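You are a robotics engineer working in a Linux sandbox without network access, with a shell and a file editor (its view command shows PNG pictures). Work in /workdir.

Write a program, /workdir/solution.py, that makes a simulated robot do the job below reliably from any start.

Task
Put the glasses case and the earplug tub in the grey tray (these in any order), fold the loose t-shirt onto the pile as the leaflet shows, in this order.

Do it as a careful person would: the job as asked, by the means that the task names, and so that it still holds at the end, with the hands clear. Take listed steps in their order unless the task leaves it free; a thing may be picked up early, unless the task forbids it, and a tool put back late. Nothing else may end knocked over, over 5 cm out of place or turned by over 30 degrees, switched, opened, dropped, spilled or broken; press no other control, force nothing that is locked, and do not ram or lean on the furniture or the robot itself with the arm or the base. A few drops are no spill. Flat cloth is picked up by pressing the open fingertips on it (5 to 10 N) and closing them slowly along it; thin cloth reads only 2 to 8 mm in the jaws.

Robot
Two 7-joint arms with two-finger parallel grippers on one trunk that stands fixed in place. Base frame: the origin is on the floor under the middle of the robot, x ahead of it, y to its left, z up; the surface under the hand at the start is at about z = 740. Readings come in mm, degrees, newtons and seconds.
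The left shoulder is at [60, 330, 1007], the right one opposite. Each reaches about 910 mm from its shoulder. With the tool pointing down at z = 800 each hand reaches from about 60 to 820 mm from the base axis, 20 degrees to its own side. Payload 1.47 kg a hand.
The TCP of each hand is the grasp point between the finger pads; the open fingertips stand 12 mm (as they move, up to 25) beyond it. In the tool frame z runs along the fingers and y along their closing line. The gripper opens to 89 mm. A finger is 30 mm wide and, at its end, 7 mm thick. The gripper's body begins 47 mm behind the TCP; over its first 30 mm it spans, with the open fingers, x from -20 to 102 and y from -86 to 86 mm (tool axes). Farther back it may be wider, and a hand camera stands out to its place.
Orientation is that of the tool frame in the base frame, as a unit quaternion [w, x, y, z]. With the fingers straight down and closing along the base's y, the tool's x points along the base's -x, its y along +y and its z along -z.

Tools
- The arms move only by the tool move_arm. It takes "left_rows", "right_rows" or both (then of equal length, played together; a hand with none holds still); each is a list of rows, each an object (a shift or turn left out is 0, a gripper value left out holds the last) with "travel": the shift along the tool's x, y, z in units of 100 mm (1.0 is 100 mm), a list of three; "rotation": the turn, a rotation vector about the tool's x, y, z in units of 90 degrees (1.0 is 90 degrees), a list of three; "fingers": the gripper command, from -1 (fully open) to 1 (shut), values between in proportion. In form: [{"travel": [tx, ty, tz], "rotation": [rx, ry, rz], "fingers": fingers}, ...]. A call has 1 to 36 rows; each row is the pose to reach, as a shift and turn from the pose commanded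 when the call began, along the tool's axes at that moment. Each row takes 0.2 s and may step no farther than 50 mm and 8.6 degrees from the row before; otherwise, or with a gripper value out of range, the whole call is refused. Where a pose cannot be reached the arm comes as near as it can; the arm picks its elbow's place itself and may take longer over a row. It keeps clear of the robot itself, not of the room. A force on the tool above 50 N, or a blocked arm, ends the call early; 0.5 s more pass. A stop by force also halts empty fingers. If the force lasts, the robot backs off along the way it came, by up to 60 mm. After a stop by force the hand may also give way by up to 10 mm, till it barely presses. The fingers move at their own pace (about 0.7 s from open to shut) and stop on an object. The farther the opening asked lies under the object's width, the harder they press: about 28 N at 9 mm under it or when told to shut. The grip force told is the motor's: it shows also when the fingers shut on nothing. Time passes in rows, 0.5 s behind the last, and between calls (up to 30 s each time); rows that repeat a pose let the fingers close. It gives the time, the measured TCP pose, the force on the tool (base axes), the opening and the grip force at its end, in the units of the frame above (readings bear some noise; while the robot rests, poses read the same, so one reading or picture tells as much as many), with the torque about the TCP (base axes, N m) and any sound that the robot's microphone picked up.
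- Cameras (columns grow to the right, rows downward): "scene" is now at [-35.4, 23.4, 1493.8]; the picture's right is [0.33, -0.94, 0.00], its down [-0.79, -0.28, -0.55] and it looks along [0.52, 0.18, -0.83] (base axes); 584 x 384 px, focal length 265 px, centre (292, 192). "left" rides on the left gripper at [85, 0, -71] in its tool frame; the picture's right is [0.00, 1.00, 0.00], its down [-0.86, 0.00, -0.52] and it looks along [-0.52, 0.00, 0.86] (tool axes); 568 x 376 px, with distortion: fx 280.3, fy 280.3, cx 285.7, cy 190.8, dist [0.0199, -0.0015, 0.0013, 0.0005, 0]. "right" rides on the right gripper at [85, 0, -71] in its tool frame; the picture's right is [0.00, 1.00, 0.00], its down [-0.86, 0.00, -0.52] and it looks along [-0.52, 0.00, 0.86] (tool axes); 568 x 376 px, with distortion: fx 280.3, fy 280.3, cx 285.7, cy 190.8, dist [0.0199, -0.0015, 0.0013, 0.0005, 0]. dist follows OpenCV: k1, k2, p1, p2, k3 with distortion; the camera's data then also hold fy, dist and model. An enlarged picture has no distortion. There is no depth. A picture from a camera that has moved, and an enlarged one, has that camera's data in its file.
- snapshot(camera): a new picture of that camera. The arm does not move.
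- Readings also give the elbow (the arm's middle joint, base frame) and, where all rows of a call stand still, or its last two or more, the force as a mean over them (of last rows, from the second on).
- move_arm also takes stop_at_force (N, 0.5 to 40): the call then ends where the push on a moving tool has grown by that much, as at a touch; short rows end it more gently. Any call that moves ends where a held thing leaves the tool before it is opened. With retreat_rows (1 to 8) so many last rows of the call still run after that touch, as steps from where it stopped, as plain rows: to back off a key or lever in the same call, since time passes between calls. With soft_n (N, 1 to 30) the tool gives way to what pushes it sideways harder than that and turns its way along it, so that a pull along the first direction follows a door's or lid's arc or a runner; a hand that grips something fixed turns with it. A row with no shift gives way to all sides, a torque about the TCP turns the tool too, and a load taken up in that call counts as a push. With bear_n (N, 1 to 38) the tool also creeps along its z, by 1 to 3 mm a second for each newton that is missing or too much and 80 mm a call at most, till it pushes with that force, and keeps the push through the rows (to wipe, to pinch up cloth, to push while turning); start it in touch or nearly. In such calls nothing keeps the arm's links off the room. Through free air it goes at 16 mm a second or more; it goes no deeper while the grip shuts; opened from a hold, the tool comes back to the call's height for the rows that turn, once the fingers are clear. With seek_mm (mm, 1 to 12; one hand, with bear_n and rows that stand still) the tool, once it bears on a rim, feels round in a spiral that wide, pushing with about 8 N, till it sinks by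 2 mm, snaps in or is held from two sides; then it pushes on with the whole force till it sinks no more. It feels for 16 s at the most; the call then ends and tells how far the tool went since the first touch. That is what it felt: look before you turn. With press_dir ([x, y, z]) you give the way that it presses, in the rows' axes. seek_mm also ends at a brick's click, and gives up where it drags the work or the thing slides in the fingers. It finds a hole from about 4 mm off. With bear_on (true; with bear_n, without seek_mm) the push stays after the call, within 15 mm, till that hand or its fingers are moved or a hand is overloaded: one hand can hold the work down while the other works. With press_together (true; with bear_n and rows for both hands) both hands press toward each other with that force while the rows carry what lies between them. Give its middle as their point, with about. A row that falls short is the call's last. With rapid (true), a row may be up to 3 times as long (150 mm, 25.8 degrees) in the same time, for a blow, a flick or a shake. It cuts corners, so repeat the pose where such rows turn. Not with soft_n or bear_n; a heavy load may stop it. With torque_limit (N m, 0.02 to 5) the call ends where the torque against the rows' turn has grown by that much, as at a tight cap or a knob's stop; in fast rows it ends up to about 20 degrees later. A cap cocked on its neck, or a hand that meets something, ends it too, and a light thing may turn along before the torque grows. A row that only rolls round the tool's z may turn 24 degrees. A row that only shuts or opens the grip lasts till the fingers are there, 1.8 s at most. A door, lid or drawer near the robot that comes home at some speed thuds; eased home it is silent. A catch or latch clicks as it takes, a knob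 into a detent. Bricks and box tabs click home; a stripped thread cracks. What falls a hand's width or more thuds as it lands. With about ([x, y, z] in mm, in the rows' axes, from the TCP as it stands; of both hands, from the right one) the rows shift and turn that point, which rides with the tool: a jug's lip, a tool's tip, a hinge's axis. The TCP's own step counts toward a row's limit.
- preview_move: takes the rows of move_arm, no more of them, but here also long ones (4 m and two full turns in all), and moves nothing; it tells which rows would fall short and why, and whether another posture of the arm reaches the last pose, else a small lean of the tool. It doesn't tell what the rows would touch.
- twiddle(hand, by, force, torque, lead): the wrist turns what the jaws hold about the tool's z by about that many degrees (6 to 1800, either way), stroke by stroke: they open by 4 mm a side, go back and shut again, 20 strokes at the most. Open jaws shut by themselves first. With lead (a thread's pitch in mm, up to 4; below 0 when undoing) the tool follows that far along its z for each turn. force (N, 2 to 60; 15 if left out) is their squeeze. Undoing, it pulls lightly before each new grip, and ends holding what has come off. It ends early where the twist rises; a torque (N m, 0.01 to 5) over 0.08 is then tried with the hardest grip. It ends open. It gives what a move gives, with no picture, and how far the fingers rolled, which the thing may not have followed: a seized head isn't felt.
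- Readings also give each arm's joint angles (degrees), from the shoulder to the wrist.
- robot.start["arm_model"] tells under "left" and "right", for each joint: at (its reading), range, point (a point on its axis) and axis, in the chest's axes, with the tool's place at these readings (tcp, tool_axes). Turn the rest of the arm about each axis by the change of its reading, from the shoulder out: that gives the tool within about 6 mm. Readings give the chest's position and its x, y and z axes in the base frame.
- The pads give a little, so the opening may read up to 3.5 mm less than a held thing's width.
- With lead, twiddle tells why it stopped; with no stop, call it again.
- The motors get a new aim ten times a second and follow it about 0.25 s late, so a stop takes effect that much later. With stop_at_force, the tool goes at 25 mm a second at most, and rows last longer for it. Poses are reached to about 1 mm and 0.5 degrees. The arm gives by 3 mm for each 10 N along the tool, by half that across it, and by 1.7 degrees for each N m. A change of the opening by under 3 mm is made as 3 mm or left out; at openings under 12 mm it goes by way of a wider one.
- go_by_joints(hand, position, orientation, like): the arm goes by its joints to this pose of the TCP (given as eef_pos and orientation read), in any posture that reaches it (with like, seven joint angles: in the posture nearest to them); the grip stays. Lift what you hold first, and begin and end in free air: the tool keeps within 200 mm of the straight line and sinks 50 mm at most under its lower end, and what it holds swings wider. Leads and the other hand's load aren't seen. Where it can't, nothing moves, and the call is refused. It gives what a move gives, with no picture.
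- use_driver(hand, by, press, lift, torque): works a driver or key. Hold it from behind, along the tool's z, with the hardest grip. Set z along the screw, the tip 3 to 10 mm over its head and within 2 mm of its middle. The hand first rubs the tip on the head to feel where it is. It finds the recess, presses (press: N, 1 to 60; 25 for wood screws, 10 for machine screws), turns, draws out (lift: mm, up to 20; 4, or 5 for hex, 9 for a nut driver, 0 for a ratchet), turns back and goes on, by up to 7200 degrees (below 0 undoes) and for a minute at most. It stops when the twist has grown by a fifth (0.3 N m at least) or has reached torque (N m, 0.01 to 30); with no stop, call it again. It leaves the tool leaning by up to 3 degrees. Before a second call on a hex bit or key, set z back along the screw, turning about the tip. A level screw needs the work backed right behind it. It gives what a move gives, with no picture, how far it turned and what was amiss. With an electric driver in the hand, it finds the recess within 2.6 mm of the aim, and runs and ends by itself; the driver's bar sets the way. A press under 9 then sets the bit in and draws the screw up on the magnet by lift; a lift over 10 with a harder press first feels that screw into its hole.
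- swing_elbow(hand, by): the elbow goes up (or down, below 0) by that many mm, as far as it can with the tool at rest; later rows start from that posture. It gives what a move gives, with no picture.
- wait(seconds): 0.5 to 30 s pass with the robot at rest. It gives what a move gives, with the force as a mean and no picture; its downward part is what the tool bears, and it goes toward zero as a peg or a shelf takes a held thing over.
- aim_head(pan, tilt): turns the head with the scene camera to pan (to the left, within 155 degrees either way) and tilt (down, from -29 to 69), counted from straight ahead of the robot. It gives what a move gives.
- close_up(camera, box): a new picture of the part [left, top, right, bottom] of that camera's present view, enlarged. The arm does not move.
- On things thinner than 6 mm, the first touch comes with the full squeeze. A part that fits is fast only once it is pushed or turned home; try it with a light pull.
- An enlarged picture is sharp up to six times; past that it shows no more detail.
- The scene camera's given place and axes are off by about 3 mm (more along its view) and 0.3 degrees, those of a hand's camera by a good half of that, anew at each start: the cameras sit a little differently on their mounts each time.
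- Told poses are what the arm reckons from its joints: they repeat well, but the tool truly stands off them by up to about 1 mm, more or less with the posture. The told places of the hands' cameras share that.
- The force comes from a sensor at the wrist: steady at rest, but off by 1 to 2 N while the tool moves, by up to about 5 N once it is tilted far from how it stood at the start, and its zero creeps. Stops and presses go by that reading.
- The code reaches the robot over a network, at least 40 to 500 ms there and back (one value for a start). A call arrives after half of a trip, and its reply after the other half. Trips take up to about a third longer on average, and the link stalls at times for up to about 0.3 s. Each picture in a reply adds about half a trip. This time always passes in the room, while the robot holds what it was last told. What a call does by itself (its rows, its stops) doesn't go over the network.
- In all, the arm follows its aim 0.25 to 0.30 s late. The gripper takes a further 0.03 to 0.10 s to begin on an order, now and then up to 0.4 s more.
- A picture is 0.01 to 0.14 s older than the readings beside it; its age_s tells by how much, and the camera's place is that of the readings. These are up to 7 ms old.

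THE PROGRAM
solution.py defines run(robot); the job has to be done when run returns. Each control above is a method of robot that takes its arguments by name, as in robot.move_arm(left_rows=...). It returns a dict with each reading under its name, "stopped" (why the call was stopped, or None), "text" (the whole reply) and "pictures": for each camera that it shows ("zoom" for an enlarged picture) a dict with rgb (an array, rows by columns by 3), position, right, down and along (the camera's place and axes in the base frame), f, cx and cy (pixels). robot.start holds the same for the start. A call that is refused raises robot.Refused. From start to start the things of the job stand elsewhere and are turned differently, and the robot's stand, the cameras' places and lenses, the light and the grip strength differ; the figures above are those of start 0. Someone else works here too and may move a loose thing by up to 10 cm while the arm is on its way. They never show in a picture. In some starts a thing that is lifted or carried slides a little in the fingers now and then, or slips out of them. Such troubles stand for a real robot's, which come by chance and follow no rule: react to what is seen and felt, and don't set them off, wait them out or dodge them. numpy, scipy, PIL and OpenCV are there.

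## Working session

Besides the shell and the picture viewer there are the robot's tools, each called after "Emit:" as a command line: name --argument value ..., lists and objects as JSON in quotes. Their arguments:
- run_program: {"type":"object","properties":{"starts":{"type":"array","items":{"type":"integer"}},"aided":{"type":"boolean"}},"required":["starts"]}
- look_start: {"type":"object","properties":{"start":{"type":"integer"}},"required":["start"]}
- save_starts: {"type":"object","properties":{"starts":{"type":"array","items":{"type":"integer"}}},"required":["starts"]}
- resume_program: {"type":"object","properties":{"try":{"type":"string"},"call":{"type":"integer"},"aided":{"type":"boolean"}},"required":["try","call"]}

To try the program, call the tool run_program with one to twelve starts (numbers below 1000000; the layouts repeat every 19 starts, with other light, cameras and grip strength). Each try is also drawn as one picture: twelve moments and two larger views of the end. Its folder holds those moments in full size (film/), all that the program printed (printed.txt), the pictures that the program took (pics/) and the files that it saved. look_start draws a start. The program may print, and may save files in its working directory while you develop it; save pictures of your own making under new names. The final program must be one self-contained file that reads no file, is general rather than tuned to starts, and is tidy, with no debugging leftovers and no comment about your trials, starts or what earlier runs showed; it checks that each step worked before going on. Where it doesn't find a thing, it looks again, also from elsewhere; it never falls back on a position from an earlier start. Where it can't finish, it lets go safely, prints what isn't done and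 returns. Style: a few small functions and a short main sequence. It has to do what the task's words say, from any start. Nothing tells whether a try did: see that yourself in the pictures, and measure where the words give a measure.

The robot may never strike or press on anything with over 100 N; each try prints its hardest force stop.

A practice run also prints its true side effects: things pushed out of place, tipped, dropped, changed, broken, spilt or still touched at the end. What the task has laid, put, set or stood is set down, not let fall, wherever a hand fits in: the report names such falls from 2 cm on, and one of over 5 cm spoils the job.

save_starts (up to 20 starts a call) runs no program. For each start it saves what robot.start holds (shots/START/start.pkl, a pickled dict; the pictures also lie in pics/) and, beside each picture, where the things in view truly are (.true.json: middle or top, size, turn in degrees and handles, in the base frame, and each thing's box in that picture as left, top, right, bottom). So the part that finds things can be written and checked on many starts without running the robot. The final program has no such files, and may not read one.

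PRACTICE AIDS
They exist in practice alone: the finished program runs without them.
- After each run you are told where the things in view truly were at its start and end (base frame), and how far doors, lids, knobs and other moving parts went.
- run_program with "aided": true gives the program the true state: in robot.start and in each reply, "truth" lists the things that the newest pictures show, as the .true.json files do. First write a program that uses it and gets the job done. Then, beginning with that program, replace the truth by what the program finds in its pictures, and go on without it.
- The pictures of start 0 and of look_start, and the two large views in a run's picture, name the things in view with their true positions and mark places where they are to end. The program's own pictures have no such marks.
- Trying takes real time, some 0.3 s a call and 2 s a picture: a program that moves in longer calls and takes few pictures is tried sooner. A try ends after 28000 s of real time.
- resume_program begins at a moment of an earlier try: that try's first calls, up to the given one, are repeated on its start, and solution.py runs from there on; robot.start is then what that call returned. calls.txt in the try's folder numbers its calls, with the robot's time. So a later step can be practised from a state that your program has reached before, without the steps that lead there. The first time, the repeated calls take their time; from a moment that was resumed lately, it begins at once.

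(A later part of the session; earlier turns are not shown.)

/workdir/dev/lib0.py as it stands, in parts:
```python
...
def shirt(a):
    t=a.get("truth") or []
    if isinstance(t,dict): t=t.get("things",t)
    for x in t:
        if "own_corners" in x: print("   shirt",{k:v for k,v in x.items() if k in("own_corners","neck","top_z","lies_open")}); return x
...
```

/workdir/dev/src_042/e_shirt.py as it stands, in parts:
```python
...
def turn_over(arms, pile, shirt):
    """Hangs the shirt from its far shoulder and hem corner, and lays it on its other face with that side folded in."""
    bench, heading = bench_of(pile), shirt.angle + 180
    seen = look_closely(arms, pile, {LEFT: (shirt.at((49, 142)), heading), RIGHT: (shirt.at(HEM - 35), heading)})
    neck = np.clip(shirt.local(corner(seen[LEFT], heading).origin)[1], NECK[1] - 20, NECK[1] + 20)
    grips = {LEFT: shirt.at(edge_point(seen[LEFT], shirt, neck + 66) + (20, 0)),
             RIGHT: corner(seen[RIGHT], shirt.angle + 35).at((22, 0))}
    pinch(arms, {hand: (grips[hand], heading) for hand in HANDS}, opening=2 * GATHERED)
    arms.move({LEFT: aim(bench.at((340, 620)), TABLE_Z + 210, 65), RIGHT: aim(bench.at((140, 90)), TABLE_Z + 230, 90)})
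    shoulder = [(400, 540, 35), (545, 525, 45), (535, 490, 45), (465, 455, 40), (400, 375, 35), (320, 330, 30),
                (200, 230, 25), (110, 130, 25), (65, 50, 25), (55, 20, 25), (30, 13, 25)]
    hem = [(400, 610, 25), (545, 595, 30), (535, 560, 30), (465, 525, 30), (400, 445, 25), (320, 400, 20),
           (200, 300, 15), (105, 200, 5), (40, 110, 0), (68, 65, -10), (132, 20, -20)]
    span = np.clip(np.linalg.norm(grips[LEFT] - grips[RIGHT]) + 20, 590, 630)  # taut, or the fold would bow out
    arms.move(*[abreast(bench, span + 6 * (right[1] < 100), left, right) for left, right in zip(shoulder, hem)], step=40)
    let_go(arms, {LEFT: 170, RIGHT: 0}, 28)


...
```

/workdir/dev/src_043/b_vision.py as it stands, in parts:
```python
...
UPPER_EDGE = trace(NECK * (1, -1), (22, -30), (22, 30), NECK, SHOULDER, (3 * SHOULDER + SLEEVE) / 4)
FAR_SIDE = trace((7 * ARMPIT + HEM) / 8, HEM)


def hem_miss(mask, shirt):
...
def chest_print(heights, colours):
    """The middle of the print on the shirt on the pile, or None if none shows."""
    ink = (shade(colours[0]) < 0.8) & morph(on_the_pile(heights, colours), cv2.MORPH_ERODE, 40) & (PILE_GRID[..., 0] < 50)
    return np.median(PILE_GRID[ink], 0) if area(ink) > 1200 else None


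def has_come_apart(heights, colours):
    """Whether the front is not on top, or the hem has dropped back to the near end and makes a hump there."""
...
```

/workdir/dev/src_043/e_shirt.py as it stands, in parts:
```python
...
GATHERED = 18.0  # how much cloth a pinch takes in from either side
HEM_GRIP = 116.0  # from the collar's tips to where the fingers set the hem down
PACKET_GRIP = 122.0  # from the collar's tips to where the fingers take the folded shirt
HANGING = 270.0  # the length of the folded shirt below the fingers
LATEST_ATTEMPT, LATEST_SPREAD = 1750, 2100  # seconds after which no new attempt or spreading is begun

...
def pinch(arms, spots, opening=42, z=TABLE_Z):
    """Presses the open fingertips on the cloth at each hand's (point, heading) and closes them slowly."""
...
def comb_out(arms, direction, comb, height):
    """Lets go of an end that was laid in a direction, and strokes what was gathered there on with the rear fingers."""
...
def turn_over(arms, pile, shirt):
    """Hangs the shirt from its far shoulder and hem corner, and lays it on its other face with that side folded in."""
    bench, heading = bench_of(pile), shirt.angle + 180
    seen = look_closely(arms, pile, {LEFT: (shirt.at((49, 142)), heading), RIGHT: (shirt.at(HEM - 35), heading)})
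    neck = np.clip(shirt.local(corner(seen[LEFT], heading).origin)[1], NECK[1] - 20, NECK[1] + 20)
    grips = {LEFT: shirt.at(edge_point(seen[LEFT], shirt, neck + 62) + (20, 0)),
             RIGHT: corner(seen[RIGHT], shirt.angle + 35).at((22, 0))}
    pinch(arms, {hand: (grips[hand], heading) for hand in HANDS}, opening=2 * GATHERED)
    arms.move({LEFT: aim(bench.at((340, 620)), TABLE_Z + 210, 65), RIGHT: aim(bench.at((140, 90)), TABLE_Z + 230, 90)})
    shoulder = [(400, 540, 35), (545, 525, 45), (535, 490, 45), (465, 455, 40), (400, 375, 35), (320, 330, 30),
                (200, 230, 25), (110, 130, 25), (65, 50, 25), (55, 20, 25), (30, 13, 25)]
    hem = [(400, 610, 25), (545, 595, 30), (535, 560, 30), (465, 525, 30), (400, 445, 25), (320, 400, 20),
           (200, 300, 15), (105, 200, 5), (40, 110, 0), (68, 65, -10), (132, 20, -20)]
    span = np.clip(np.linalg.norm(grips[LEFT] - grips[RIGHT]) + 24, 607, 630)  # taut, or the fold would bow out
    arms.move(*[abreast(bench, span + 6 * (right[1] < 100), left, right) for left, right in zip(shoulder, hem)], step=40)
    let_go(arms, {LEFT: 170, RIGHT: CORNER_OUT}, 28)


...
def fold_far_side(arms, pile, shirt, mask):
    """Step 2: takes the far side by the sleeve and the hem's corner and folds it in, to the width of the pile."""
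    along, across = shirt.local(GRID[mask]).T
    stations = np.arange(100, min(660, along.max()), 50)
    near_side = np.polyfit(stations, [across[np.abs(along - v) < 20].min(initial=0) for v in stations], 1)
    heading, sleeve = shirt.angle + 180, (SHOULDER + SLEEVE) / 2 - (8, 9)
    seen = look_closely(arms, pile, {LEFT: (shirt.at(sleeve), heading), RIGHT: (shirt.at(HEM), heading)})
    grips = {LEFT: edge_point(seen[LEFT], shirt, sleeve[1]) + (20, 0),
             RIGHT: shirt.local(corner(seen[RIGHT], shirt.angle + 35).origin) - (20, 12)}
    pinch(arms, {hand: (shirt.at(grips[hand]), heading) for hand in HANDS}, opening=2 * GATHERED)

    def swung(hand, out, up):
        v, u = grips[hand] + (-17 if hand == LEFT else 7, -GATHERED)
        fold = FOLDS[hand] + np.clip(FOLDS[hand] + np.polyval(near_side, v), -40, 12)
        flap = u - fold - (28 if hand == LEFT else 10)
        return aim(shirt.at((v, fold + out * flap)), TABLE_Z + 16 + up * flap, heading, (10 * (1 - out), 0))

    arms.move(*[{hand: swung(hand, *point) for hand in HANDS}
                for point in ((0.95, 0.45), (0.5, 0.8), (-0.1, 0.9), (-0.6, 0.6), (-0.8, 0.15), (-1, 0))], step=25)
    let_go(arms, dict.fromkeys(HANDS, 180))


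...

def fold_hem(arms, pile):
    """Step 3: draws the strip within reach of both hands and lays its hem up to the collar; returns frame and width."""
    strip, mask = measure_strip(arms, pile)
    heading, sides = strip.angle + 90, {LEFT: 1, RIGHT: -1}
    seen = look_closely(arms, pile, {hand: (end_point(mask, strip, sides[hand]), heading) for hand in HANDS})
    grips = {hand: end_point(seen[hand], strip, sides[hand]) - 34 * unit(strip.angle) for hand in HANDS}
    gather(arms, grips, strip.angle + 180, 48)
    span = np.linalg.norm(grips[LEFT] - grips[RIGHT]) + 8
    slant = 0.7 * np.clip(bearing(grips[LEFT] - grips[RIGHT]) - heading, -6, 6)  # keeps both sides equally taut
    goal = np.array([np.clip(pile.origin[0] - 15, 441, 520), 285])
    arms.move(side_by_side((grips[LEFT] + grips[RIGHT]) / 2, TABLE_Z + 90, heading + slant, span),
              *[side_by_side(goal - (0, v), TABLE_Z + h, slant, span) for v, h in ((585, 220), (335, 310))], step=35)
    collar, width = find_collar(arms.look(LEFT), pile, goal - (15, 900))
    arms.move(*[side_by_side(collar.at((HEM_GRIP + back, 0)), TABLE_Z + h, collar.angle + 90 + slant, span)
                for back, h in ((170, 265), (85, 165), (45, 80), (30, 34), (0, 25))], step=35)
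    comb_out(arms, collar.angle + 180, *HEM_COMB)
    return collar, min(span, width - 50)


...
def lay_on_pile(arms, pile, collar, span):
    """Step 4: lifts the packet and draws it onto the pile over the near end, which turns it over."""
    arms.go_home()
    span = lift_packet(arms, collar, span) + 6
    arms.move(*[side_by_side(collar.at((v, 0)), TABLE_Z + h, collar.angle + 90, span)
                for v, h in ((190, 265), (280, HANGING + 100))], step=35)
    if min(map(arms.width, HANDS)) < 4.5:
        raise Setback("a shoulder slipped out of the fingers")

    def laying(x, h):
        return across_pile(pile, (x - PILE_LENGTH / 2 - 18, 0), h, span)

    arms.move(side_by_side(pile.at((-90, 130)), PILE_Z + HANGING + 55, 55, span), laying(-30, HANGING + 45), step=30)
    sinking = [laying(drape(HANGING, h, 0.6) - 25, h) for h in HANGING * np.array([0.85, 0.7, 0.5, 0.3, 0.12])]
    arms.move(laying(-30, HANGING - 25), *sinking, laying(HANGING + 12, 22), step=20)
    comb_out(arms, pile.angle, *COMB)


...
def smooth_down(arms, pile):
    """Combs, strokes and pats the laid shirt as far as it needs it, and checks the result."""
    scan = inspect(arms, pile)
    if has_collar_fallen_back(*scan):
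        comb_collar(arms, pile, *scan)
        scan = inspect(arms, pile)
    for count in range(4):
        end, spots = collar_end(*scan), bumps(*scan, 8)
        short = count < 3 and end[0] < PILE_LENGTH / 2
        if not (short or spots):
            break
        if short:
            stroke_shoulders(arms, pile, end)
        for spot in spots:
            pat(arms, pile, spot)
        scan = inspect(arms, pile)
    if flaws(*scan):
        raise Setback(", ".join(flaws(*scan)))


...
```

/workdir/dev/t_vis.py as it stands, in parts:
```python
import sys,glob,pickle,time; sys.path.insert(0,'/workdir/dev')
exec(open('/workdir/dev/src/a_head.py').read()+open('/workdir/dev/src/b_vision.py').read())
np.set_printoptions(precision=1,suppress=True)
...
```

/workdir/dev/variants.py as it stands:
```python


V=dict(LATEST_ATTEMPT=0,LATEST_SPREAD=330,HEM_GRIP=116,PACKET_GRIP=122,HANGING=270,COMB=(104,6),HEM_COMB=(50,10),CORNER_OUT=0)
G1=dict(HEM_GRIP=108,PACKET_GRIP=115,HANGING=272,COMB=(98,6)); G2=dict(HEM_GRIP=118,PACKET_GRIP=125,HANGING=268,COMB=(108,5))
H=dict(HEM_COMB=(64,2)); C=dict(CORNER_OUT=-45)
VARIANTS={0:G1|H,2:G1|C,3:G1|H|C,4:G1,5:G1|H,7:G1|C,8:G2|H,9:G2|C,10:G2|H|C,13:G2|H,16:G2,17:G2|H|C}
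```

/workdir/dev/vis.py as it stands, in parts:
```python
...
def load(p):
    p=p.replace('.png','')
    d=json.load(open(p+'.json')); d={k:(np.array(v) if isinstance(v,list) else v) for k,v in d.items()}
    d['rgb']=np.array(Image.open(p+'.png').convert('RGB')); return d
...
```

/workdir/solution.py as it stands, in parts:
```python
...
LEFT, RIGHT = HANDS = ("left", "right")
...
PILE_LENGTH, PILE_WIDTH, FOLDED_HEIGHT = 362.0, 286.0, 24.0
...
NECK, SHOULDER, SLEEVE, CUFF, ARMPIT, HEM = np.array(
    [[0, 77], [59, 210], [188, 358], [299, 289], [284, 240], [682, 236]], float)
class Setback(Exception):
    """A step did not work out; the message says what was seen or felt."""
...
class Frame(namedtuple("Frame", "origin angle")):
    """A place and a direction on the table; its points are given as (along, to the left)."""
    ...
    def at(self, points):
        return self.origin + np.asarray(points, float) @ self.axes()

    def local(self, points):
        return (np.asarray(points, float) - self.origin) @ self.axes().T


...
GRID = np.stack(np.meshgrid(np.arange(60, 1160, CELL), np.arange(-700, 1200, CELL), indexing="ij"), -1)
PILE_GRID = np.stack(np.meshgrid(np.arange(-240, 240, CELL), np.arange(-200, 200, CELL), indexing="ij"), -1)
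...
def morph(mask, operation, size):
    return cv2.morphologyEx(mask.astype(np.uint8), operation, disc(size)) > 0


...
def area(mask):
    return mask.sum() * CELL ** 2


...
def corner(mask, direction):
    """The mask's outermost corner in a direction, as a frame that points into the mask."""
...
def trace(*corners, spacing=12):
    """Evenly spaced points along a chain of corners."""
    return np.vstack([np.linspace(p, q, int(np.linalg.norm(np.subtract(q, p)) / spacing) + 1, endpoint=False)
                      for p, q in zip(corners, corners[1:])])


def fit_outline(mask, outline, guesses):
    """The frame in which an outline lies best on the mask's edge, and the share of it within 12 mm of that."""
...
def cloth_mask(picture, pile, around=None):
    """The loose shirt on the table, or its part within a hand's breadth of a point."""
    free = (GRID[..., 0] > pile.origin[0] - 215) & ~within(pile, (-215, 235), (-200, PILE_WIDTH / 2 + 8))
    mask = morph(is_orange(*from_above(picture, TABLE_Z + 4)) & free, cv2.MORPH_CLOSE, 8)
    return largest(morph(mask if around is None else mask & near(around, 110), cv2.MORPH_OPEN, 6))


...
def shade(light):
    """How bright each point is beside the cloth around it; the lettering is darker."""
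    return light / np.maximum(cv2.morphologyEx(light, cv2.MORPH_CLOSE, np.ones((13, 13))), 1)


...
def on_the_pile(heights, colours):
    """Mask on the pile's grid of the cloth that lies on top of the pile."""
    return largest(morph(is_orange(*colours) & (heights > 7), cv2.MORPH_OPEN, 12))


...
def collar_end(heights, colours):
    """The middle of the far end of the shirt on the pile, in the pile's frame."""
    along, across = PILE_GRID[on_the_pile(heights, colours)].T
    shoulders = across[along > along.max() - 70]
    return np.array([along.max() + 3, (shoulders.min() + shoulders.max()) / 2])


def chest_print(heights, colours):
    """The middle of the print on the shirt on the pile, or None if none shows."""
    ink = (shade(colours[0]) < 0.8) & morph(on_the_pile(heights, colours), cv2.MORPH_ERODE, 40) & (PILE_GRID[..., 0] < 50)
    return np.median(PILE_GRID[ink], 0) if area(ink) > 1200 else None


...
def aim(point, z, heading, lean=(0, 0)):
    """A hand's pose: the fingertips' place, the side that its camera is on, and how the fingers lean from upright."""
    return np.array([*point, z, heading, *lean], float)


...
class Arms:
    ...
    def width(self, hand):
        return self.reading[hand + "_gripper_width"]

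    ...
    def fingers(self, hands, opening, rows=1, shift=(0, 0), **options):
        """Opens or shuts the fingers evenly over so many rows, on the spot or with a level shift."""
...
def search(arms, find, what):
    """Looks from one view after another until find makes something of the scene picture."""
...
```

```bash
cd /workdir; sed -n 1,30p dev/cshow.py; cat dev/build.py; ls /tmp/scans_*.pkl; python3 - <<'E'
import sys,pickle; sys.path.insert(0,'/workdir/dev')
from cshow import *
import solution as S
for r in ('043',):
  R=pickle.load(open(f'/tmp/scans_{r}.pkl','rb'))
  for n,h,c,t,(o,a) in R:
    top=S.on_the_pile(h,c)
    ink=(S.shade(c[0])<0.8)&S.morph(top,cv2.MORPH_ERODE,40)&(S.PILE_GRID[...,0]<80)
    p=S.chest_print(h,c)
    q=np.median(S.PILE_GRID[ink],0) if ink.any() else None
    nk=S.Frame(np.array(o),a).local(t['neck'][:2])
    lane=np.abs(S.PILE_GRID[0,:,1])<90
    prof=np.median(h[:,lane],axis=1); xs=S.PILE_GRID[:,0,0]
    print(n,'print',p,q,int(S.area(ink)),'neck',nk.round(),'d',None if q is None else round(nk[0]-q[0]),'end',S.collar_end(h,c)[0],'prof',prof[(xs>=-196)&(xs<=-140)][::2].astype(int))
E
```

```text
import sys,pickle; sys.path.insert(0,'/workdir/dev')
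from clean import *
globals().update({k:v for k,v in G.items() if k not in('load','sheet','top','__name__','pics')})
def measures(h,c):
    t=on_the_pile(h,c)
    if area(t)<5000: return None
    e=np.array([PILE_GRID[t].min(0)-3,PILE_GRID[t].max(0)+3])
    m=[np.argmax(v[v.any(1)],axis=1)*CELL for v in (t,t[:,::-1],t.T,t.T[:,::-1])]
    return e,[np.median(x)-x.min() for x in m],np.median(h[t])
def img(h,rgb):
    col=cv2.applyColorMap(np.clip(h*255/60,0,255).astype(np.uint8),cv2.COLORMAP_TURBO)[...,::-1]*is_orange(*rgb)[...,None]
    a,b=(np.ascontiguousarray(i[::-1,::-1]) for i in (np.moveaxis(rgb,0,-1).clip(0,255).astype(np.uint8),col))
    for i in (a,b): cv2.rectangle(i,(100-71,120-90),(100+71,120+90),(0,0,255) if i is a else (255,255,255),1)
    return np.hstack([a,b])
if __name__=='__main__':
    R=pickle.load(open(f'/tmp/cscans_{sys.argv[1]}.pkl','rb'))
    sel=sys.argv[2].split(',') if len(sys.argv)>2 else None
    ims=[];L=[]
    for s,k,h,c in R:
        if sel and f'{s}:{k}' not in sel and s not in sel: continue
        m=measures(h,c)
        if m is None: print(s,k,'empty'); continue
        e,st,med=m
        print(s,k,'x',e[:,0],'y',e[:,1],'size',e[1]-e[0],'stick(R,L,near,far)',st,'med',med,len(bumps(h,c,8)),flaws(h,c))
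        ims.append(img(h,c)); L.append(f'{s}:{k}')
    if sel: sheet(ims,4,'/tmp/a.png',L)
"""build.py final | dev [extra.py] | resume TRY step@call 'code' [extra.py]"""
import sys,glob,pickle
src=''.join(open(f).read() for f in sorted(glob.glob('/workdir/dev/src/[a-y]_*.py')))
mode=sys.argv[1]
if mode!='final':
    resume=None; extra=sys.argv[2:] 
    if mode=='resume':
        S=pickle.load(open(f'/workdir/runs/{sys.argv[2]}/steps.pkl','rb')); s=S[sys.argv[3]]
        resume=dict(call=int(sys.argv[3].split('@')[1]),aims=s['aims'],openings=s['openings'],pile=s['frames'][0],code=sys.argv[4],start=int(sys.argv[2].split('start')[1])); extra=sys.argv[5:]
    for e in extra: src+='\n\n'+open(e).read()
    import json; ids={n:pickle.load(open(f'/workdir/shots/{n}/start.pkl','rb'))['right_eef_pos'] for n in range(19)}
    ids={n:[float(x) for x in v] for n,v in ids.items()}
    src+=open('/workdir/dev/variants.py').read()
    src+=f'''
IDS={ids!r}
RESUME={resume!r}
STEPS="locate_pile stow pick_up set_down trail stretch_out free_hem turn_over spread_face_down fold_far_side fold_hem lay_on_pile measure_strip fold_shirt smooth_down clear_pile put_down comb_collar stroke_shoulders"
VALUES="find_pile fit_tray find_thing find_shirt is_face_up tauten"
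'''+open('/workdir/dev/src/z_dev.py').read()
open('/workdir/solution.py','w').write(src); compile(src,'s','exec'); print(len(src.splitlines()),'lines')
/tmp/scans_037.pkl
/tmp/scans_038.pkl
/tmp/scans_039.pkl
/tmp/scans_040.pkl
/tmp/scans_042.pkl
/tmp/scans_043.pkl
043_start0:0 print None [20. 48.] 1460 neck [ 40. -57.] d 20 end 187.0 prof [-36 -32 -26 -22 -18 -16 -12  -8  -4   0   0   0  -2  -2   0]
043_start2:0 print [-8.  2.] [-8.  2.] 2160 neck [167.   8.] d 175 end 175.0 prof [-36 -32 -26 -18 -12  -6   0   4  10  16  22  24  24  24  24]
043_start2:1 print [10.  6.] [10.  6.] 2204 neck [169.   4.] d 159 end 181.0 prof [-36 -32 -26 -20 -14  -8  -4   2   6  10  14  16  20  20  22]
043_start2:2 print [10.  7.] [10.  7.] 2216 neck [169.   4.] d 159 end 179.0 prof [-36 -32 -26 -18 -14 -10  -4   0   6   8  12  14  20  20  22]
043_start2:3 print [28.  6.] [28.  6.] 2220 neck [176.   2.] d 148 end 191.0 prof [-38 -32 -28 -22 -18 -14  -8   0   6  12  16  16  18  18  22]
043_start2:4 print [26.  5.] [26.  5.] 2240 neck [176.   2.] d 150 end 189.0 prof [-36 -32 -26 -22 -18 -14  -8  -2   4  10  14  14  16  18  18]
043_start3:0 print [-6. 17.] [-6. 17.] 2248 neck [156.  21.] d 162 end 179.0 prof [-28  46  56  60  -8  -6  -4   0   8  16  22  22  22  22  22]
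043_start3:1 print [ 4. 20.] [ 4. 20.] 2172 neck [166.  14.] d 162 end 177.0 prof [-30 -18 -14 -12 -10  -8  -6   0   6  12  20  22  24  24  24]
043_start3:2 print [22. 16.] [22. 16.] 2212 neck [176.  11.] d 154 end 187.0 prof [-28 -22 -18 -14 -12  -8  -2   4   8  14  18  20  22  24  24]
043_start4:0 print [-12.  -4.] [-12.  -4.] 2200 neck [145.  16.] d 157 end 169.0 prof [-36 -32 -26 -14 -12 -10  -4   4  12  16  20  22  22  22  22]
043_start4:1 print [-2.  0.] [-2.  0.] 2280 neck [150.  13.] d 152 end 167.0 prof [-38 -32 -24 -14 -12 -10  -6   2  10  16  18  20  20  22  22]
043_start4:2 print [12.  0.] [12.  0.] 2308 neck [153.  11.] d 141 end 173.0 prof [-36 -30 -22 -18 -18 -16 -12  -4   4  12  18  22  22  22  22]
043_start4:3 print [24.  0.] [24.  0.] 2416 neck [167.  12.] d 143 end 185.0 prof [-36 -30 -22 -18 -12  -8  -4   4  10  16  20  24  26  28  28]
043_start4:4 print [20.  0.] [20.  0.] 2240 neck [167.  15.] d 147 end 183.0 prof [-36 -28 -20 -16 -12  -8  -4   0   6  12  18  22  22  24  24]
043_start5:0 print [-18. -16.] [-18. -16.] 2108 neck [141.  -1.] d 159 end 163.0 prof [26 12 10 10 10 12 16 20 24 28 30 30 30 30 28]
043_start5:1 print [ -6. -18.] [ -6. -18.] 2020 neck [144.  -2.] d 150 end 177.0 prof [-8 -6 -6 54 -2  0  6 12 16 20 22 22 22 22 22]
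043_start5:2 print [  7. -18.] [  7. -18.] 2104 neck [156.   0.] d 149 end 181.0 prof [-30 -26 -20 -12  -8  -6  -2   4  10  16  22  24  24  24  22]
043_start5:3 print [  6. -18.] [  6. -18.] 2104 neck [155.  -1.] d 149 end 179.0 prof [-32 -30 -22 -16 -12  -8  -4   0   8  16  20  22  22  22  22]
043_start5:4 print [  6. -18.] [  6. -18.] 2080 neck [155.   0.] d 149 end 181.0 prof [-34 -28 -20  60 -10  -6  -4   2  10  16  20  22  22  22  22]
043_start8:0 print [ 6. -2.] [ 6. -2.] 2044 neck [168.   7.] d 162 end 177.0 prof [-34 -24 -16 -14 -12  -8  -8  -2   8  16  20  22  22  22  22]
043_start8:1 print [22. -2.] [22. -2.] 2304 neck [178.  -1.] d 156 end 175.0 prof [-34 -24 -18 -14 -12  -8  -4   0   6  12  16  20  20  20  20]
043_start8:2 print [38. -2.] [40. -4.] 2356 neck [185.  -1.] d 145 end 175.0 prof [-34 -28 -20 -16 -14 -12  -4   2  10  14  16  18  20  20  22]
043_start8:3 print None [54. -2.] 2364 neck [191.   0.] d 137 end 193.0 prof [-36 -28 -22 -18 -18 -16 -12  -6   2  10  16  18  18  18  20]
043_start9:0 print [22. -4.] [22. -2.] 1836 neck [189.   6.] d 167 end 189.0 prof [-34 -26 -20 -16 -14 -10  -4   2   8  14  16  16  18  20  22]
043_start9:1 print [24.  0.] [24.  0.] 2052 neck [190.   6.] d 166 end 191.0 prof [-34 -26 -20 -16 -12  -8  -4   2   8  12  14  16  18  20  22]
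043_start9:2 print [24.  0.] [24.  0.] 2024 neck [190.   6.] d 166 end 191.0 prof [-32 -26 -18 -14 -12  -8  -4   2   8  12  14  16  18  20  22]
043_start9:3 print [24.  0.] [24.  0.] 1980 neck [190.   6.] d 166 end 191.0 prof [-34 -26 -20 -16 -12 -10  -4   2   8  12  14  16  18  22  22]
043_start9:4 print [24.  0.] [24.  0.] 1968 neck [190.   6.] d 166 end 193.0 prof [-34 -26 -20 -14 -12  -8  -4   2   8  12  14  16  18  20  22]
043_start10:0 print [8. 4.] [8. 4.] 2228 neck [176.  20.] d 168 end 183.0 prof [-28 -24 -18 -12 -10  -6  -4   0   8  14  18  20  20  20  18]
043_start10:1 print [8. 4.] [8. 4.] 2268 neck [176.  20.] d 168 end 181.0 prof [-32 -26 -20 -16 -12 -10  -8  -2   4  12  16  18  18  18  18]
043_start10:2 print [8. 2.] [8. 2.] 2332 neck [176.  19.] d 168 end 181.0 prof [-32 -28 -22 -16 -14 -12  -8  -2   4  12  16  16  16  16  16]
043_start10:3 print [24.  0.] [24.  0.] 2380 neck [188.  17.] d 164 end 185.0 prof [-32 -26 -22 -16 -14 -10  -4   0   6  10  16  18  20  22  20]
043_start10:4 print [24.  2.] [24.  2.] 2292 neck [188.  17.] d 164 end 185.0 prof [-30 -24 -20 -14 -10  -8  -4   2   8  12  18  20  22  22  22]
043_start13:0 print [0. 0.] [0. 0.] 1900 neck [114.  -2.] d 114 end 159.0 prof [-32 -28 -24 -18 -14  -8  -2   6  12  20  28  32  36  36  36]
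043_start13:1 print [20.  1.] [20.  1.] 1920 neck [170.  -7.] d 150 end 175.0 prof [-32 -28 -24 -18 -12  -6  -2   4  10  14  18  22  24  28  32]
043_start13:2 print [32. -6.] [32. -4.] 1868 neck [186.  -7.] d 154 end 181.0 prof [-32 -30 -24 -20 -14  -8  -4   2   8  12  14  16  20  24  26]
043_start13:3 print [30. -4.] [32. -4.] 1932 neck [187.  -7.] d 155 end 183.0 prof [-32 -28 -22 -18 -14  -8  -2   4   8  14  16  18  22  26  28]
043_start13:4 print [30. -6.] [30. -6.] 1836 neck [187.  -7.] d 157 end 179.0 prof [-34 -30 -24 -20 -14 -10  -4   0   6  10  14  18  22  26  26]
043_start13:5 print [30. -6.] [30. -6.] 1816 neck [187.  -7.] d 157 end 179.0 prof [-32 -28 -22 -18 -12  -8  -2   2   8  12  16  20  24  26  28]
043_start16:0 print [ 2. -2.] [ 2. -2.] 2148 neck [159.   5.] d 157 end 181.0 prof [-34 -26 -20 -18 -14 -10  -6   0   6  10  16  18  20  20  20]
043_start16:1 print [1. 0.] [1. 0.] 2240 neck [157.   7.] d 156 end 177.0 prof [-34 -26 -22 -20 -14 -10  -6   0   6  10  14  18  20  20  20]
043_start16:2 print [10. -4.] [10. -4.] 2380 neck [162.   5.] d 152 end 171.0 prof [-34 -26 -20 -18 -14 -10  -6   0   6  10  14  16  20  20  20]
043_start16:3 print [26. -4.] [26. -4.] 2376 neck [163.   5.] d 137 end 177.0 prof [-36 -32 -26 -22 -18 -14  -8  -2   4   8  10  12  14  14  16]
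```

```bash
cd /workdir; for d in runs/041_*; do echo $d $(tail -1 $d/calls.txt | cut -c1-60) $(stat -c %y $d/solution.py | cut -c12-19) $(stat -c %y $d/printed.txt | cut -c12-19) $(ls -t --time-style=+%T -l $d/pics | sed -n 2p | awk '{print $6}'); done; cat runs/041_*/printed.txt; grep -h "^rt" runs/04[023]_*/printed.txt | tr '\n' ' '; for d in runs/040_*; do echo $d $(grep -o "t=[0-9.]* rt=[0-9]*" $d/log.txt | tail -1); done; nproc
```

```text
runs/041_start1007 291 587.9 s move_arm 09:51:09 10:52:34 00:00:00
runs/041_start1009 577 1405.5 s move_arm 09:51:09 12:16:23 00:00:00
runs/041_start1014 652 1439.7 s move_arm 09:51:09 12:28:57 00:00:00
runs/041_start1016 292 604.8 s go_by_joints 09:51:37 10:47:27 00:00:00
runs/041_start1017 843 2088.9 s move_arm 09:51:06 13:10:37 00:00:00
runs/041_start1018 910 2058.8 s move_arm 09:51:33 13:13:39 00:00:00
runs/041_start1019 284 516.8 s move_arm 09:51:06 10:41:05 00:00:00
runs/041_start1020 843 1927.1 s move_arm 09:51:09 13:07:26 00:00:00
runs/041_start1022 910 1820.4 s move_arm 09:51:37 13:00:23 00:00:00
runs/041_start1023 720 1665.6 s move_arm 09:51:35 12:40:27 00:00:00
runs/041_start1024 823 1755.2 s move_arm 09:51:37 12:54:31 00:00:00
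runs/041_start1025 255 495.8 s move_arm 09:51:32 10:41:54 00:00:00
Done.
Setback with the t-shirt: the shirt, 699 by 285, is not a straight strip.
Setback with the t-shirt: the shirt does not lie flat.
Done.
Setback with the t-shirt: its edges are not on the pile's, it is not the pile's size, something stands up.
Setback with the t-shirt: a hand holds no cloth.
Done.
Done.
Setback with the t-shirt: something sticks out.
Setback with the t-shirt: the shirt does not lie flat.
Setback with the t-shirt: a hand holds no cloth.
Setback with the t-shirt: the shirt does not lie flat.
Setback with the t-shirt: something sticks out.
Giving up: the t-shirt does not lie neatly on the pile. Not done: t-shirt onto the pile.
Setback with the t-shirt: it is not the pile's size.
Setback with the t-shirt: it is not the pile's size, something sticks out.
Setback with the t-shirt: the shirt does not lie flat.
solution.py:154: RuntimeWarning: Mean of empty slice.
  return Frame(tip, bearing(points[np.linalg.norm(points - tip, axis=1) < 50].mean(0) - tip))
numpy/_core/_methods.py:136: RuntimeWarning: invalid value encountered in divide
  ret = um.true_divide(
Setback with the t-shirt: the shirt does not lie flat.
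Setback with the t-shirt: it is not the pile's size, something sticks out, something stands up, its collar is off the middle, its collar is creased.
Giving up: the t-shirt does not lie neatly on the pile. Not done: t-shirt onto the pile.
Done.
Setback with the t-shirt: it is not the pile's size, something stands up, its collar is creased.
Setback with the t-shirt: the shirt does not lie flat.
Setback with the t-shirt: the shirt does not lie flat.
Setback with the t-shirt: the shirt does not lie flat.
Setback with the t-shirt: the shirt does not lie flat.
Setback with the t-shirt: the shirt does not lie flat.
Setback with the t-shirt: the shirt does not lie flat.
Giving up: the t-shirt does not lie neatly on the pile. Not done: t-shirt onto the pile.
Setback with the t-shirt: something sticks out.
Setback with the t-shirt: it is not the pile's size.
Setback with the t-shirt: the shirt does not lie flat.
Setback with the t-shirt: something sticks out.
Giving up: the t-shirt does not lie neatly on the pile. Not done: t-shirt onto the pile.
Setback with the t-shirt: it is not the pile's size.
Setback with the t-shirt: the shirt does not lie flat.
Done.
Setback with the t-shirt: something sticks out.
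Setback with the t-shirt: the shirt does not lie flat.
Setback with the t-shirt: the shirt does not lie flat.
Setback with the t-shirt: the shirt does not lie flat.
Setback with the t-shirt: a hand holds no cloth.
Giving up: the t-shirt does not lie neatly on the pile. Not done: t-shirt onto the pile.
Done.
rt 5485 calls 344 rt 4377 calls 325 rt 5995 calls 491 rt 3467 calls 267 rt 5057 calls 376 rt 3226 calls 259 rt 6655 calls 485 rt 5181 calls 361 rt 5169 calls 375 rt 5228 calls 324 rt 3373 calls 295 rt 4279 calls 351 rt 2567 calls 232 rt 590 calls 136 rt 2556 calls 229 rt 2503 calls 228 rt 2694 calls 227 rt 3371 calls 242 rt 2767 calls 244 rt 2721 calls 227 rt 2431 calls 228 rt 2532 calls 227 rt 2574 calls 228 rt 3228 calls 200 rt 2505 calls 218 rt 2905 calls 284 rt 3401 calls 326 rt 2797 calls 278 rt 2330 calls 198 rt 3199 calls 296 rt 2925 calls 256 rt 3109 calls 303 rt 3941 calls 369 rt 2587 calls 227 rt 2780 calls 277 rt 2985 calls 286 runs/040_start0 t=790.7 rt=5485
runs/040_start1 t=638.5 rt=4376
runs/040_start10 t=980.9 rt=5995
runs/040_start13 t=541.8 rt=3466
runs/040_start14 t=737.7 rt=5056
runs/040_start17 t=479.1 rt=3225
runs/040_start2 t=1170.3 rt=6654
runs/040_start3 t=719.5 rt=5179
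runs/040_start4 t=786.1 rt=5168
runs/040_start5 t=792.9 rt=5227
runs/040_start6 t=538.8 rt=3373
runs/040_start8 t=630.2 rt=4278
2
```

```bash
cd /workdir; cat dev/packets3.py; cat > /tmp/t_pk.py <<'E'
import sys,glob,re,pickle; sys.path.insert(0,'/workdir/dev'); sys.path.insert(0,'/workdir')
from vis import load
import numpy as np, solution as S
from solution import *
COLLAR_END = trace((19, -120), NECK * (1, -1), (22, -30), (22, 30), NECK, (19, 120), spacing=6)
for d in sorted(glob.glob('/workdir/runs/04[23]_start*')):
    log=open(d+'/log.txt').read()
    m=re.search(r'> lay_on_pile @\d+ F\(\[\s*([-\d.]+)\s+([-\d.]+)\],([-\d.]+)\) F\(\[\s*([-\d.]+)\s+([-\d.]+)\],([-\d.]+)\)',log)
    if not m: continue
    v=list(map(float,m.groups())); pile=Frame(np.array(v[:2]),v[2]); collar=Frame(np.array(v[3:5]),v[5])
    P=sorted(glob.glob(d+'/pics/*left.png'),key=lambda p:int(p.split('/')[-1].split('_')[0]))
    pic=load(P[-1]); mask=cloth_mask(pic,pile)
    f,match=fit_outline(mask,COLLAR_END,[Frame(corner(mask,collar.angle+180).origin*[0,1]+collar.origin*[1,0],collar.angle+t) for t in (-12,0,12)])
    along,across=f.local(GRID[mask]).T
    sh=across[along<90]; o=f.at((0,(sh.min()+sh.max())/2))
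    print(d[-12:],'dangle %.1f'%(f.angle-collar.angle),'match %.2f'%match,'fit',collar.local(f.origin).round(),'mid',collar.local(o).round(),'w',np.ptp(sh).round())
E
python3 /tmp/t_pk.py
```

```text
import sys,re,glob,pickle; sys.path.insert(0,'/workdir/dev')
import numpy as np, cv2
from vis import load, sheet, top
from relief import pictures
from clean import G
Frame=G['Frame']
ims=[];L=[]
for d in sorted(glob.glob(f'/workdir/runs/{sys.argv[1]}_start*'),key=lambda d:int(d.split('start')[-1])):
    log=open(d+'/log.txt').read(); P=pictures(d)
    m=re.search(r"packet (\d+) Frame\(origin=array\(\[(.*?)\]\), angle=np.float64\((.*?)\)\) (\S+)",log)
    if not m: continue
    pg=float(re.search(r"'PACKET_GRIP': (\d+)",log).group(1)); hg=re.search(r"'HEM_GRIP': (\d+)",log).group(1)
    at=int(m.group(1)); collar=Frame(np.array([float(x) for x in m.group(2).split(',')]),float(m.group(3))); span=float(m.group(4))
    pk=[load(p) for c,p in P if c>at][0]
    cx,cy=collar.origin; X=(cx-180,cx+180); Y=(cy-420,cy+40); s=1.0
    rgb=np.ascontiguousarray(top(pk,z=762,x=X,y=Y,s=s,grid=False))
    def px(p): return (int((Y[1]-p[1])/s),int((X[1]-p[0])/s))
    for vv in (0,360): cv2.line(rgb,px(collar.at((vv,-170))),px(collar.at((vv,170))),(0,0,255),1)
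    for sd in (1,-1):
        for vv in (pg,pg-88): cv2.line(rgb,px(collar.at((vv,sd*span/2-15))),px(collar.at((vv,sd*span/2+15))),(0,255,0),2)
    ims.append(rgb); L.append(d.split('_')[-1]+f' {hg}/{pg:.0f}')
sheet(ims,4,'/tmp/a.png',L)
s/042_start0 dangle 0.8 match 1.00 fit [-5.  7.] mid [-5. -2.] w 286.0
/042_start10 dangle 2.3 match 1.00 fit [ 6. 15.] mid [ 7. -1.] w 271.0
/042_start11 dangle 1.7 match 1.00 fit [16.  2.] mid [16.  2.] w 286.0
/042_start13 dangle 2.1 match 1.00 fit [ 4. 15.] mid [ 5. -3.] w 269.0
s/042_start2 dangle 1.6 match 1.00 fit [-4. 13.] mid [-4. -0.] w 265.0
s/042_start3 dangle 1.2 match 1.00 fit [ 4. 10.] mid [4. 5.] w 277.0
s/042_start4 dangle 1.8 match 1.00 fit [16.  3.] mid [16.  1.] w 277.0
s/042_start5 dangle 1.1 match 1.00 fit [6. 8.] mid [6. 1.] w 282.0
s/043_start0 dangle 14.9 match 1.00 fit [-44. -41.] mid [-49. -24.] w 316.0
/043_start10 dangle -0.5 match 1.00 fit [-1. 11.] mid [-1.  2.] w 294.0
/043_start13 dangle 1.1 match 0.96 fit [-5.  8.] mid [-4. -1.] w 277.0
/043_start16 dangle 3.3 match 0.96 fit [2. 7.] mid [2. 5.] w 282.0
s/043_start2 dangle 1.5 match 0.98 fit [-2.  8.] mid [-2.  1.] w 260.0
s/043_start3 dangle 2.3 match 1.00 fit [ 0. 16.] mid [ 1. -1.] w 283.0
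s/043_start4 dangle 1.0 match 1.00 fit [6. 7.] mid [ 6. -0.] w 264.0
s/043_start5 dangle 1.1 match 1.00 fit [7. 2.] mid [ 7. -1.] w 292.0
s/043_start8 dangle 0.9 match 1.00 fit [2. 6.] mid [3. 2.] w 288.0
s/043_start9 dangle 0.2 match 1.00 fit [-0. 10.] mid [-0.  2.] w 282.0
```

```bash
cd /workdir/dev; cp -r src src_044pre; python3 - <<'E'
import re
p='src/e_shirt.py'; s=open(p).read()
def rep(a,b):
    global s
    assert s.count(a)==1,(a,s.count(a)); s=s.replace(a,b)
rep("PACKET_GRIP = 122.0","PACKET_GRIP = 123.0")
rep("HANGING = 270.0","HANGING = 269.0")
rep("LATEST_ATTEMPT, LATEST_SPREAD = 1750, 2100","LATEST_ATTEMPT, LATEST_SPREAD = 1200, 1420")
rep("RIGHT: CORNER_OUT}","RIGHT: 0}")
rep("comb_out(arms, pile.angle, *COMB)","comb_out(arms, pile.angle, 105, 5)")
rep("""    comb_out(arms, collar.angle + 180, *HEM_COMB)
    return collar, min(span, width - 50)""","""    comb_out(arms, collar.angle + 180, 60, 5)
    return check_packet(arms, pile, collar), min(span, width - 50)""")
rep('''def fold_hem(arms, pile):''','''def check_packet(arms, pile, collar):
    """Makes sure that the collar lies open beyond the hem; returns its frame, a new one if it was pushed along."""
    arms.go_home()
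    arms.move({LEFT: aim(collar.at((150, -60)), 1100, 0, (17, 0))})
    mask = cloth_mask(arms.look(LEFT), pile)
    guesses = [Frame(collar.at((-on, 0)), collar.angle + turn) for on in (0, 40) for turn in (-12, 0, 12)]
    seen, match = fit_outline(mask, COLLAR_END, guesses)
    if match < 0.6:
        raise Setback("the collar does not lie open beyond the hem")
    if collar.local(seen.origin)[0] > -12:
        return collar
    along, across = seen.local(GRID[mask]).T
    return Frame(seen.at((0, (across[along < 90].min() + across[along < 90].max()) / 2)), seen.angle)


def fold_hem(arms, pile):''')
rep("""    pinch(arms, {hand: (shirt.at(grips[hand]), heading) for hand in HANDS}, opening=2 * GATHERED)

    def swung""","""    pinch(arms, {hand: (shirt.at(grips[hand]), heading) for hand in HANDS}, opening=2 * GATHERED)
    if arms.width(RIGHT) < 2.3:  # only the very edge is in the fingers
        arms.fingers([RIGHT], 2 * GATHERED)
        grips[RIGHT] -= (4, 10)
        pinch(arms, {RIGHT: (shirt.at(grips[RIGHT]), heading)}, opening=2 * GATHERED)

    def swung""")
rep("short = count < 3 and end[0] < PILE_LENGTH / 2\n","short = count < 3 and end[0] < PILE_LENGTH / 2 and chest_print(*scan)[0] < 14\n")
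open(p,'w').write(s)
p='src/b_vision.py'; s=open(p).read()
rep("FAR_SIDE = trace((7 * ARMPIT + HEM) / 8, HEM)\n","FAR_SIDE = trace((7 * ARMPIT + HEM) / 8, HEM)\nCOLLAR_END = trace((19, -120), NECK * (1, -1), (22, -30), (22, 30), NECK, (19, 120), spacing=6)\n")
rep("(PILE_GRID[..., 0] < 50)","(PILE_GRID[..., 0] < 56)")
open(p,'w').write(s)
E
cd ..; python3 dev/build.py final; python3 -m pyflakes solution.py 2>&1 | head; grep -n "COMB\|CORNER_OUT" solution.py; awk 'length>122' solution.py
cat > /tmp/t_pk2.py <<'E'
import sys,glob,re; sys.path.insert(0,'/workdir/dev'); sys.path.insert(0,'/workdir')
from vis import load
import numpy as np, solution as S, pickle
class A:
    def go_home(s): pass
    def move(s,*a): pass
    def look(s,c): return s.pic
for d in sorted(glob.glob('/workdir/runs/04[23]_start*')):
    log=open(d+'/log.txt').read()
    m=re.search(r'> lay_on_pile @\d+ F\(\[\s*([-\d.]+)\s+([-\d.]+)\],([-\d.]+)\) F\(\[\s*([-\d.]+)\s+([-\d.]+)\],([-\d.]+)\)',log)
    if not m: continue
    v=list(map(float,m.groups())); pile=S.Frame(np.array(v[:2]),v[2]); collar=S.Frame(np.array(v[3:5]),v[5])
    P=sorted(glob.glob(d+'/pics/*left.png'),key=lambda p:int(p.split('/')[-1].split('_')[0]))
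    a=A(); a.pic=load(P[-1]); f=S.check_packet(a,pile,collar)
    print(d[-11:], 'same' if f is collar else f, end='; ')
print()
for r in ('040','042','043'):
  for n,h,c,t,(o,an) in pickle.load(open(f'/tmp/scans_{r}.pkl','rb')):
    if S.area(S.on_the_pile(h,c))>20000 and S.has_come_apart(h,c): print('apart',n,end='; ')
E
python3 /tmp/t_pk2.py; cat dev/src/d_tray.py; python3 dev/zooms.py 043 0,4,5,8,13,16,2,3,9,10 2.6 -2:
```

```text
1120 lines
python3.13: No module named pyflakes
/042_start0 same; 042_start10 same; 042_start11 same; 042_start13 same; /042_start2 same; /042_start3 same; /042_start4 same; /042_start5 same; /043_start0 Frame(origin=array([413.27600053, 354.84559819]), angle=np.float64(-75.76119199407292)); 043_start10 same; 043_start13 same; 043_start16 same; /043_start2 same; /043_start3 same; /043_start4 same; /043_start5 same; /043_start8 same; /043_start9 same; 
apart 040_start10:4; apart 040_start10:5; apart 040_start10:6; apart 042_start3:0; apart 042_start3:1; apart 042_start4:0; apart 042_start4:1; apart 042_start13:0; apart 042_start13:1; apart 043_start0:0; 

# ---------------------------------------------------------------- the things for the tray

HEAD_VIEWS = [(15, 52), (0, 48), (-15, 58), (30, 55)]
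CARRY_Z = PILE_Z + 14  # the underside of a carried thing, low so that a slip does no harm
GRIP_Z = 6  # the fingertips above that underside


def search(arms, find, what):
    """Looks from one view after another until find makes something of the scene picture."""
    arms.go_home()
    arms.move(PARKED)
    for pan, tilt in HEAD_VIEWS:
        arms.robot.aim_head(pan=pan, tilt=tilt)
        found = find(arms.look("scene"))
        if found is not None:
            arms.move(HOME)
            return found
    raise Setback(f"the {what} is nowhere to be seen")


def locate_pile(arms):
    """The pile, found in the scene picture and measured with the right hand's camera."""
    pile = search(arms, find_pile, "pile")
    arms.move({RIGHT: aim(pile.at((10, 150)), 1080, 90)})
    return find_pile(arms.look(RIGHT)) or pile


def locate_tray(arms, pile):
    """The tray, found in the scene picture and measured with the right hand's camera."""
    tray = search(arms, lambda scene: find_tray(arms.zoom(scene, pile, (-200, 450), (-300, 300)), pile), "tray")
    arms.move({RIGHT: aim(tray.at((55, 10)), 970, tray.angle)})
    return fit_tray(arms.look(RIGHT), tray)


def grip_heading(thing, place, other):
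    """Across the case; for the round tub, so that no finger comes down between it and the other thing."""
    if thing is CASE:
        return nearest_turn(place.angle, 45, 180)
    if other is None or np.linalg.norm(other.origin - place.origin) > 140:
        return 90
    closest = other.at((np.clip(other.local(place.origin)[0], -50, 50), 0))
    return nearest_turn(bearing(closest - place.origin), 45, 180)


def pick_up(arms, thing, pile, place):
    """Homes in on a thing with the hand's camera, grips it and lifts it."""
    heading = nearest_turn(place.angle, 45, 180) if thing is CASE else 90
    arms.move({RIGHT: aim(place.origin, PILE_Z + 130, heading)})
    arms.fingers([RIGHT], 80)
    for _ in range(6):
        picture = arms.look(RIGHT)
        place, floor = find_thing(picture, thing, pile)
        if place is None:
            raise Setback(f"the {thing.name} is not under the hand")
        heading = grip_heading(thing, place, find_thing(picture, CASE, pile)[0])
        above = aim(place.origin, floor + 65, heading)
        if np.abs(above - arms.aims[RIGHT])[:3].max() < 5:
            break
        arms.move({RIGHT: np.r_[above[:2], arms.aims[RIGHT][2], above[3:]]}, {RIGHT: above})
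    if arms.feel_down(RIGHT, floor + GRIP_Z, 6) and arms.tip(RIGHT)[2] > floor + GRIP_Z + 8:
        raise Setback(f"a finger came down on something beside the {thing.name}")
    arms.fingers([RIGHT], thing.width - 10)
    if abs(arms.width(RIGHT) - thing.width) > 6:
        raise Setback(f"the {thing.name} is not in the fingers")
    arms.rise([RIGHT], CARRY_Z + GRIP_Z)


def set_down(arms, thing, tray):
    """Carries the held thing to its place in the tray, lowers it till it stands and lets go."""
    arms.move({RIGHT: aim(tray.at((thing.place, 0)), CARRY_Z + GRIP_Z, tray.angle)}, step=30)
    if arms.width(RIGHT) < thing.width - 6:
        raise Setback(f"the {thing.name} slipped out of the fingers")
    arms.feel_down(RIGHT, TRAY_FLOOR_Z - 4, 4)
    arms.fingers([RIGHT], thing.width + 13)
    arms.rise([RIGHT], PILE_Z + 120)


def stow(arms, thing, pile):
    """Puts a thing in its place in the tray, until the hand's camera sees it standing there."""
    for _ in range(8):
        try:
            tray = locate_tray(arms, pile)
            place, _ = find_thing(arms.look(RIGHT), thing, pile)
            if place is not None and np.all(np.abs(tray.local(place.origin) - (thing.place, 0)) < (16, 28)):
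                return
            pick_up(arms, thing, pile, search(arms, lambda scene: find_thing(scene, thing, pile)[0], thing.name))
            set_down(arms, thing, tray)
        except arms.troubles as trouble:
            print(f"Setback with the {thing.name}: {trouble}.")
            if abs(arms.width(RIGHT) - thing.width) < 6:
                arms.feel_down(RIGHT, TABLE_Z + 2, 4)
            arms.fingers([RIGHT], thing.width + 13)
    raise Setback(f"the {thing.name} is not in its place")
```

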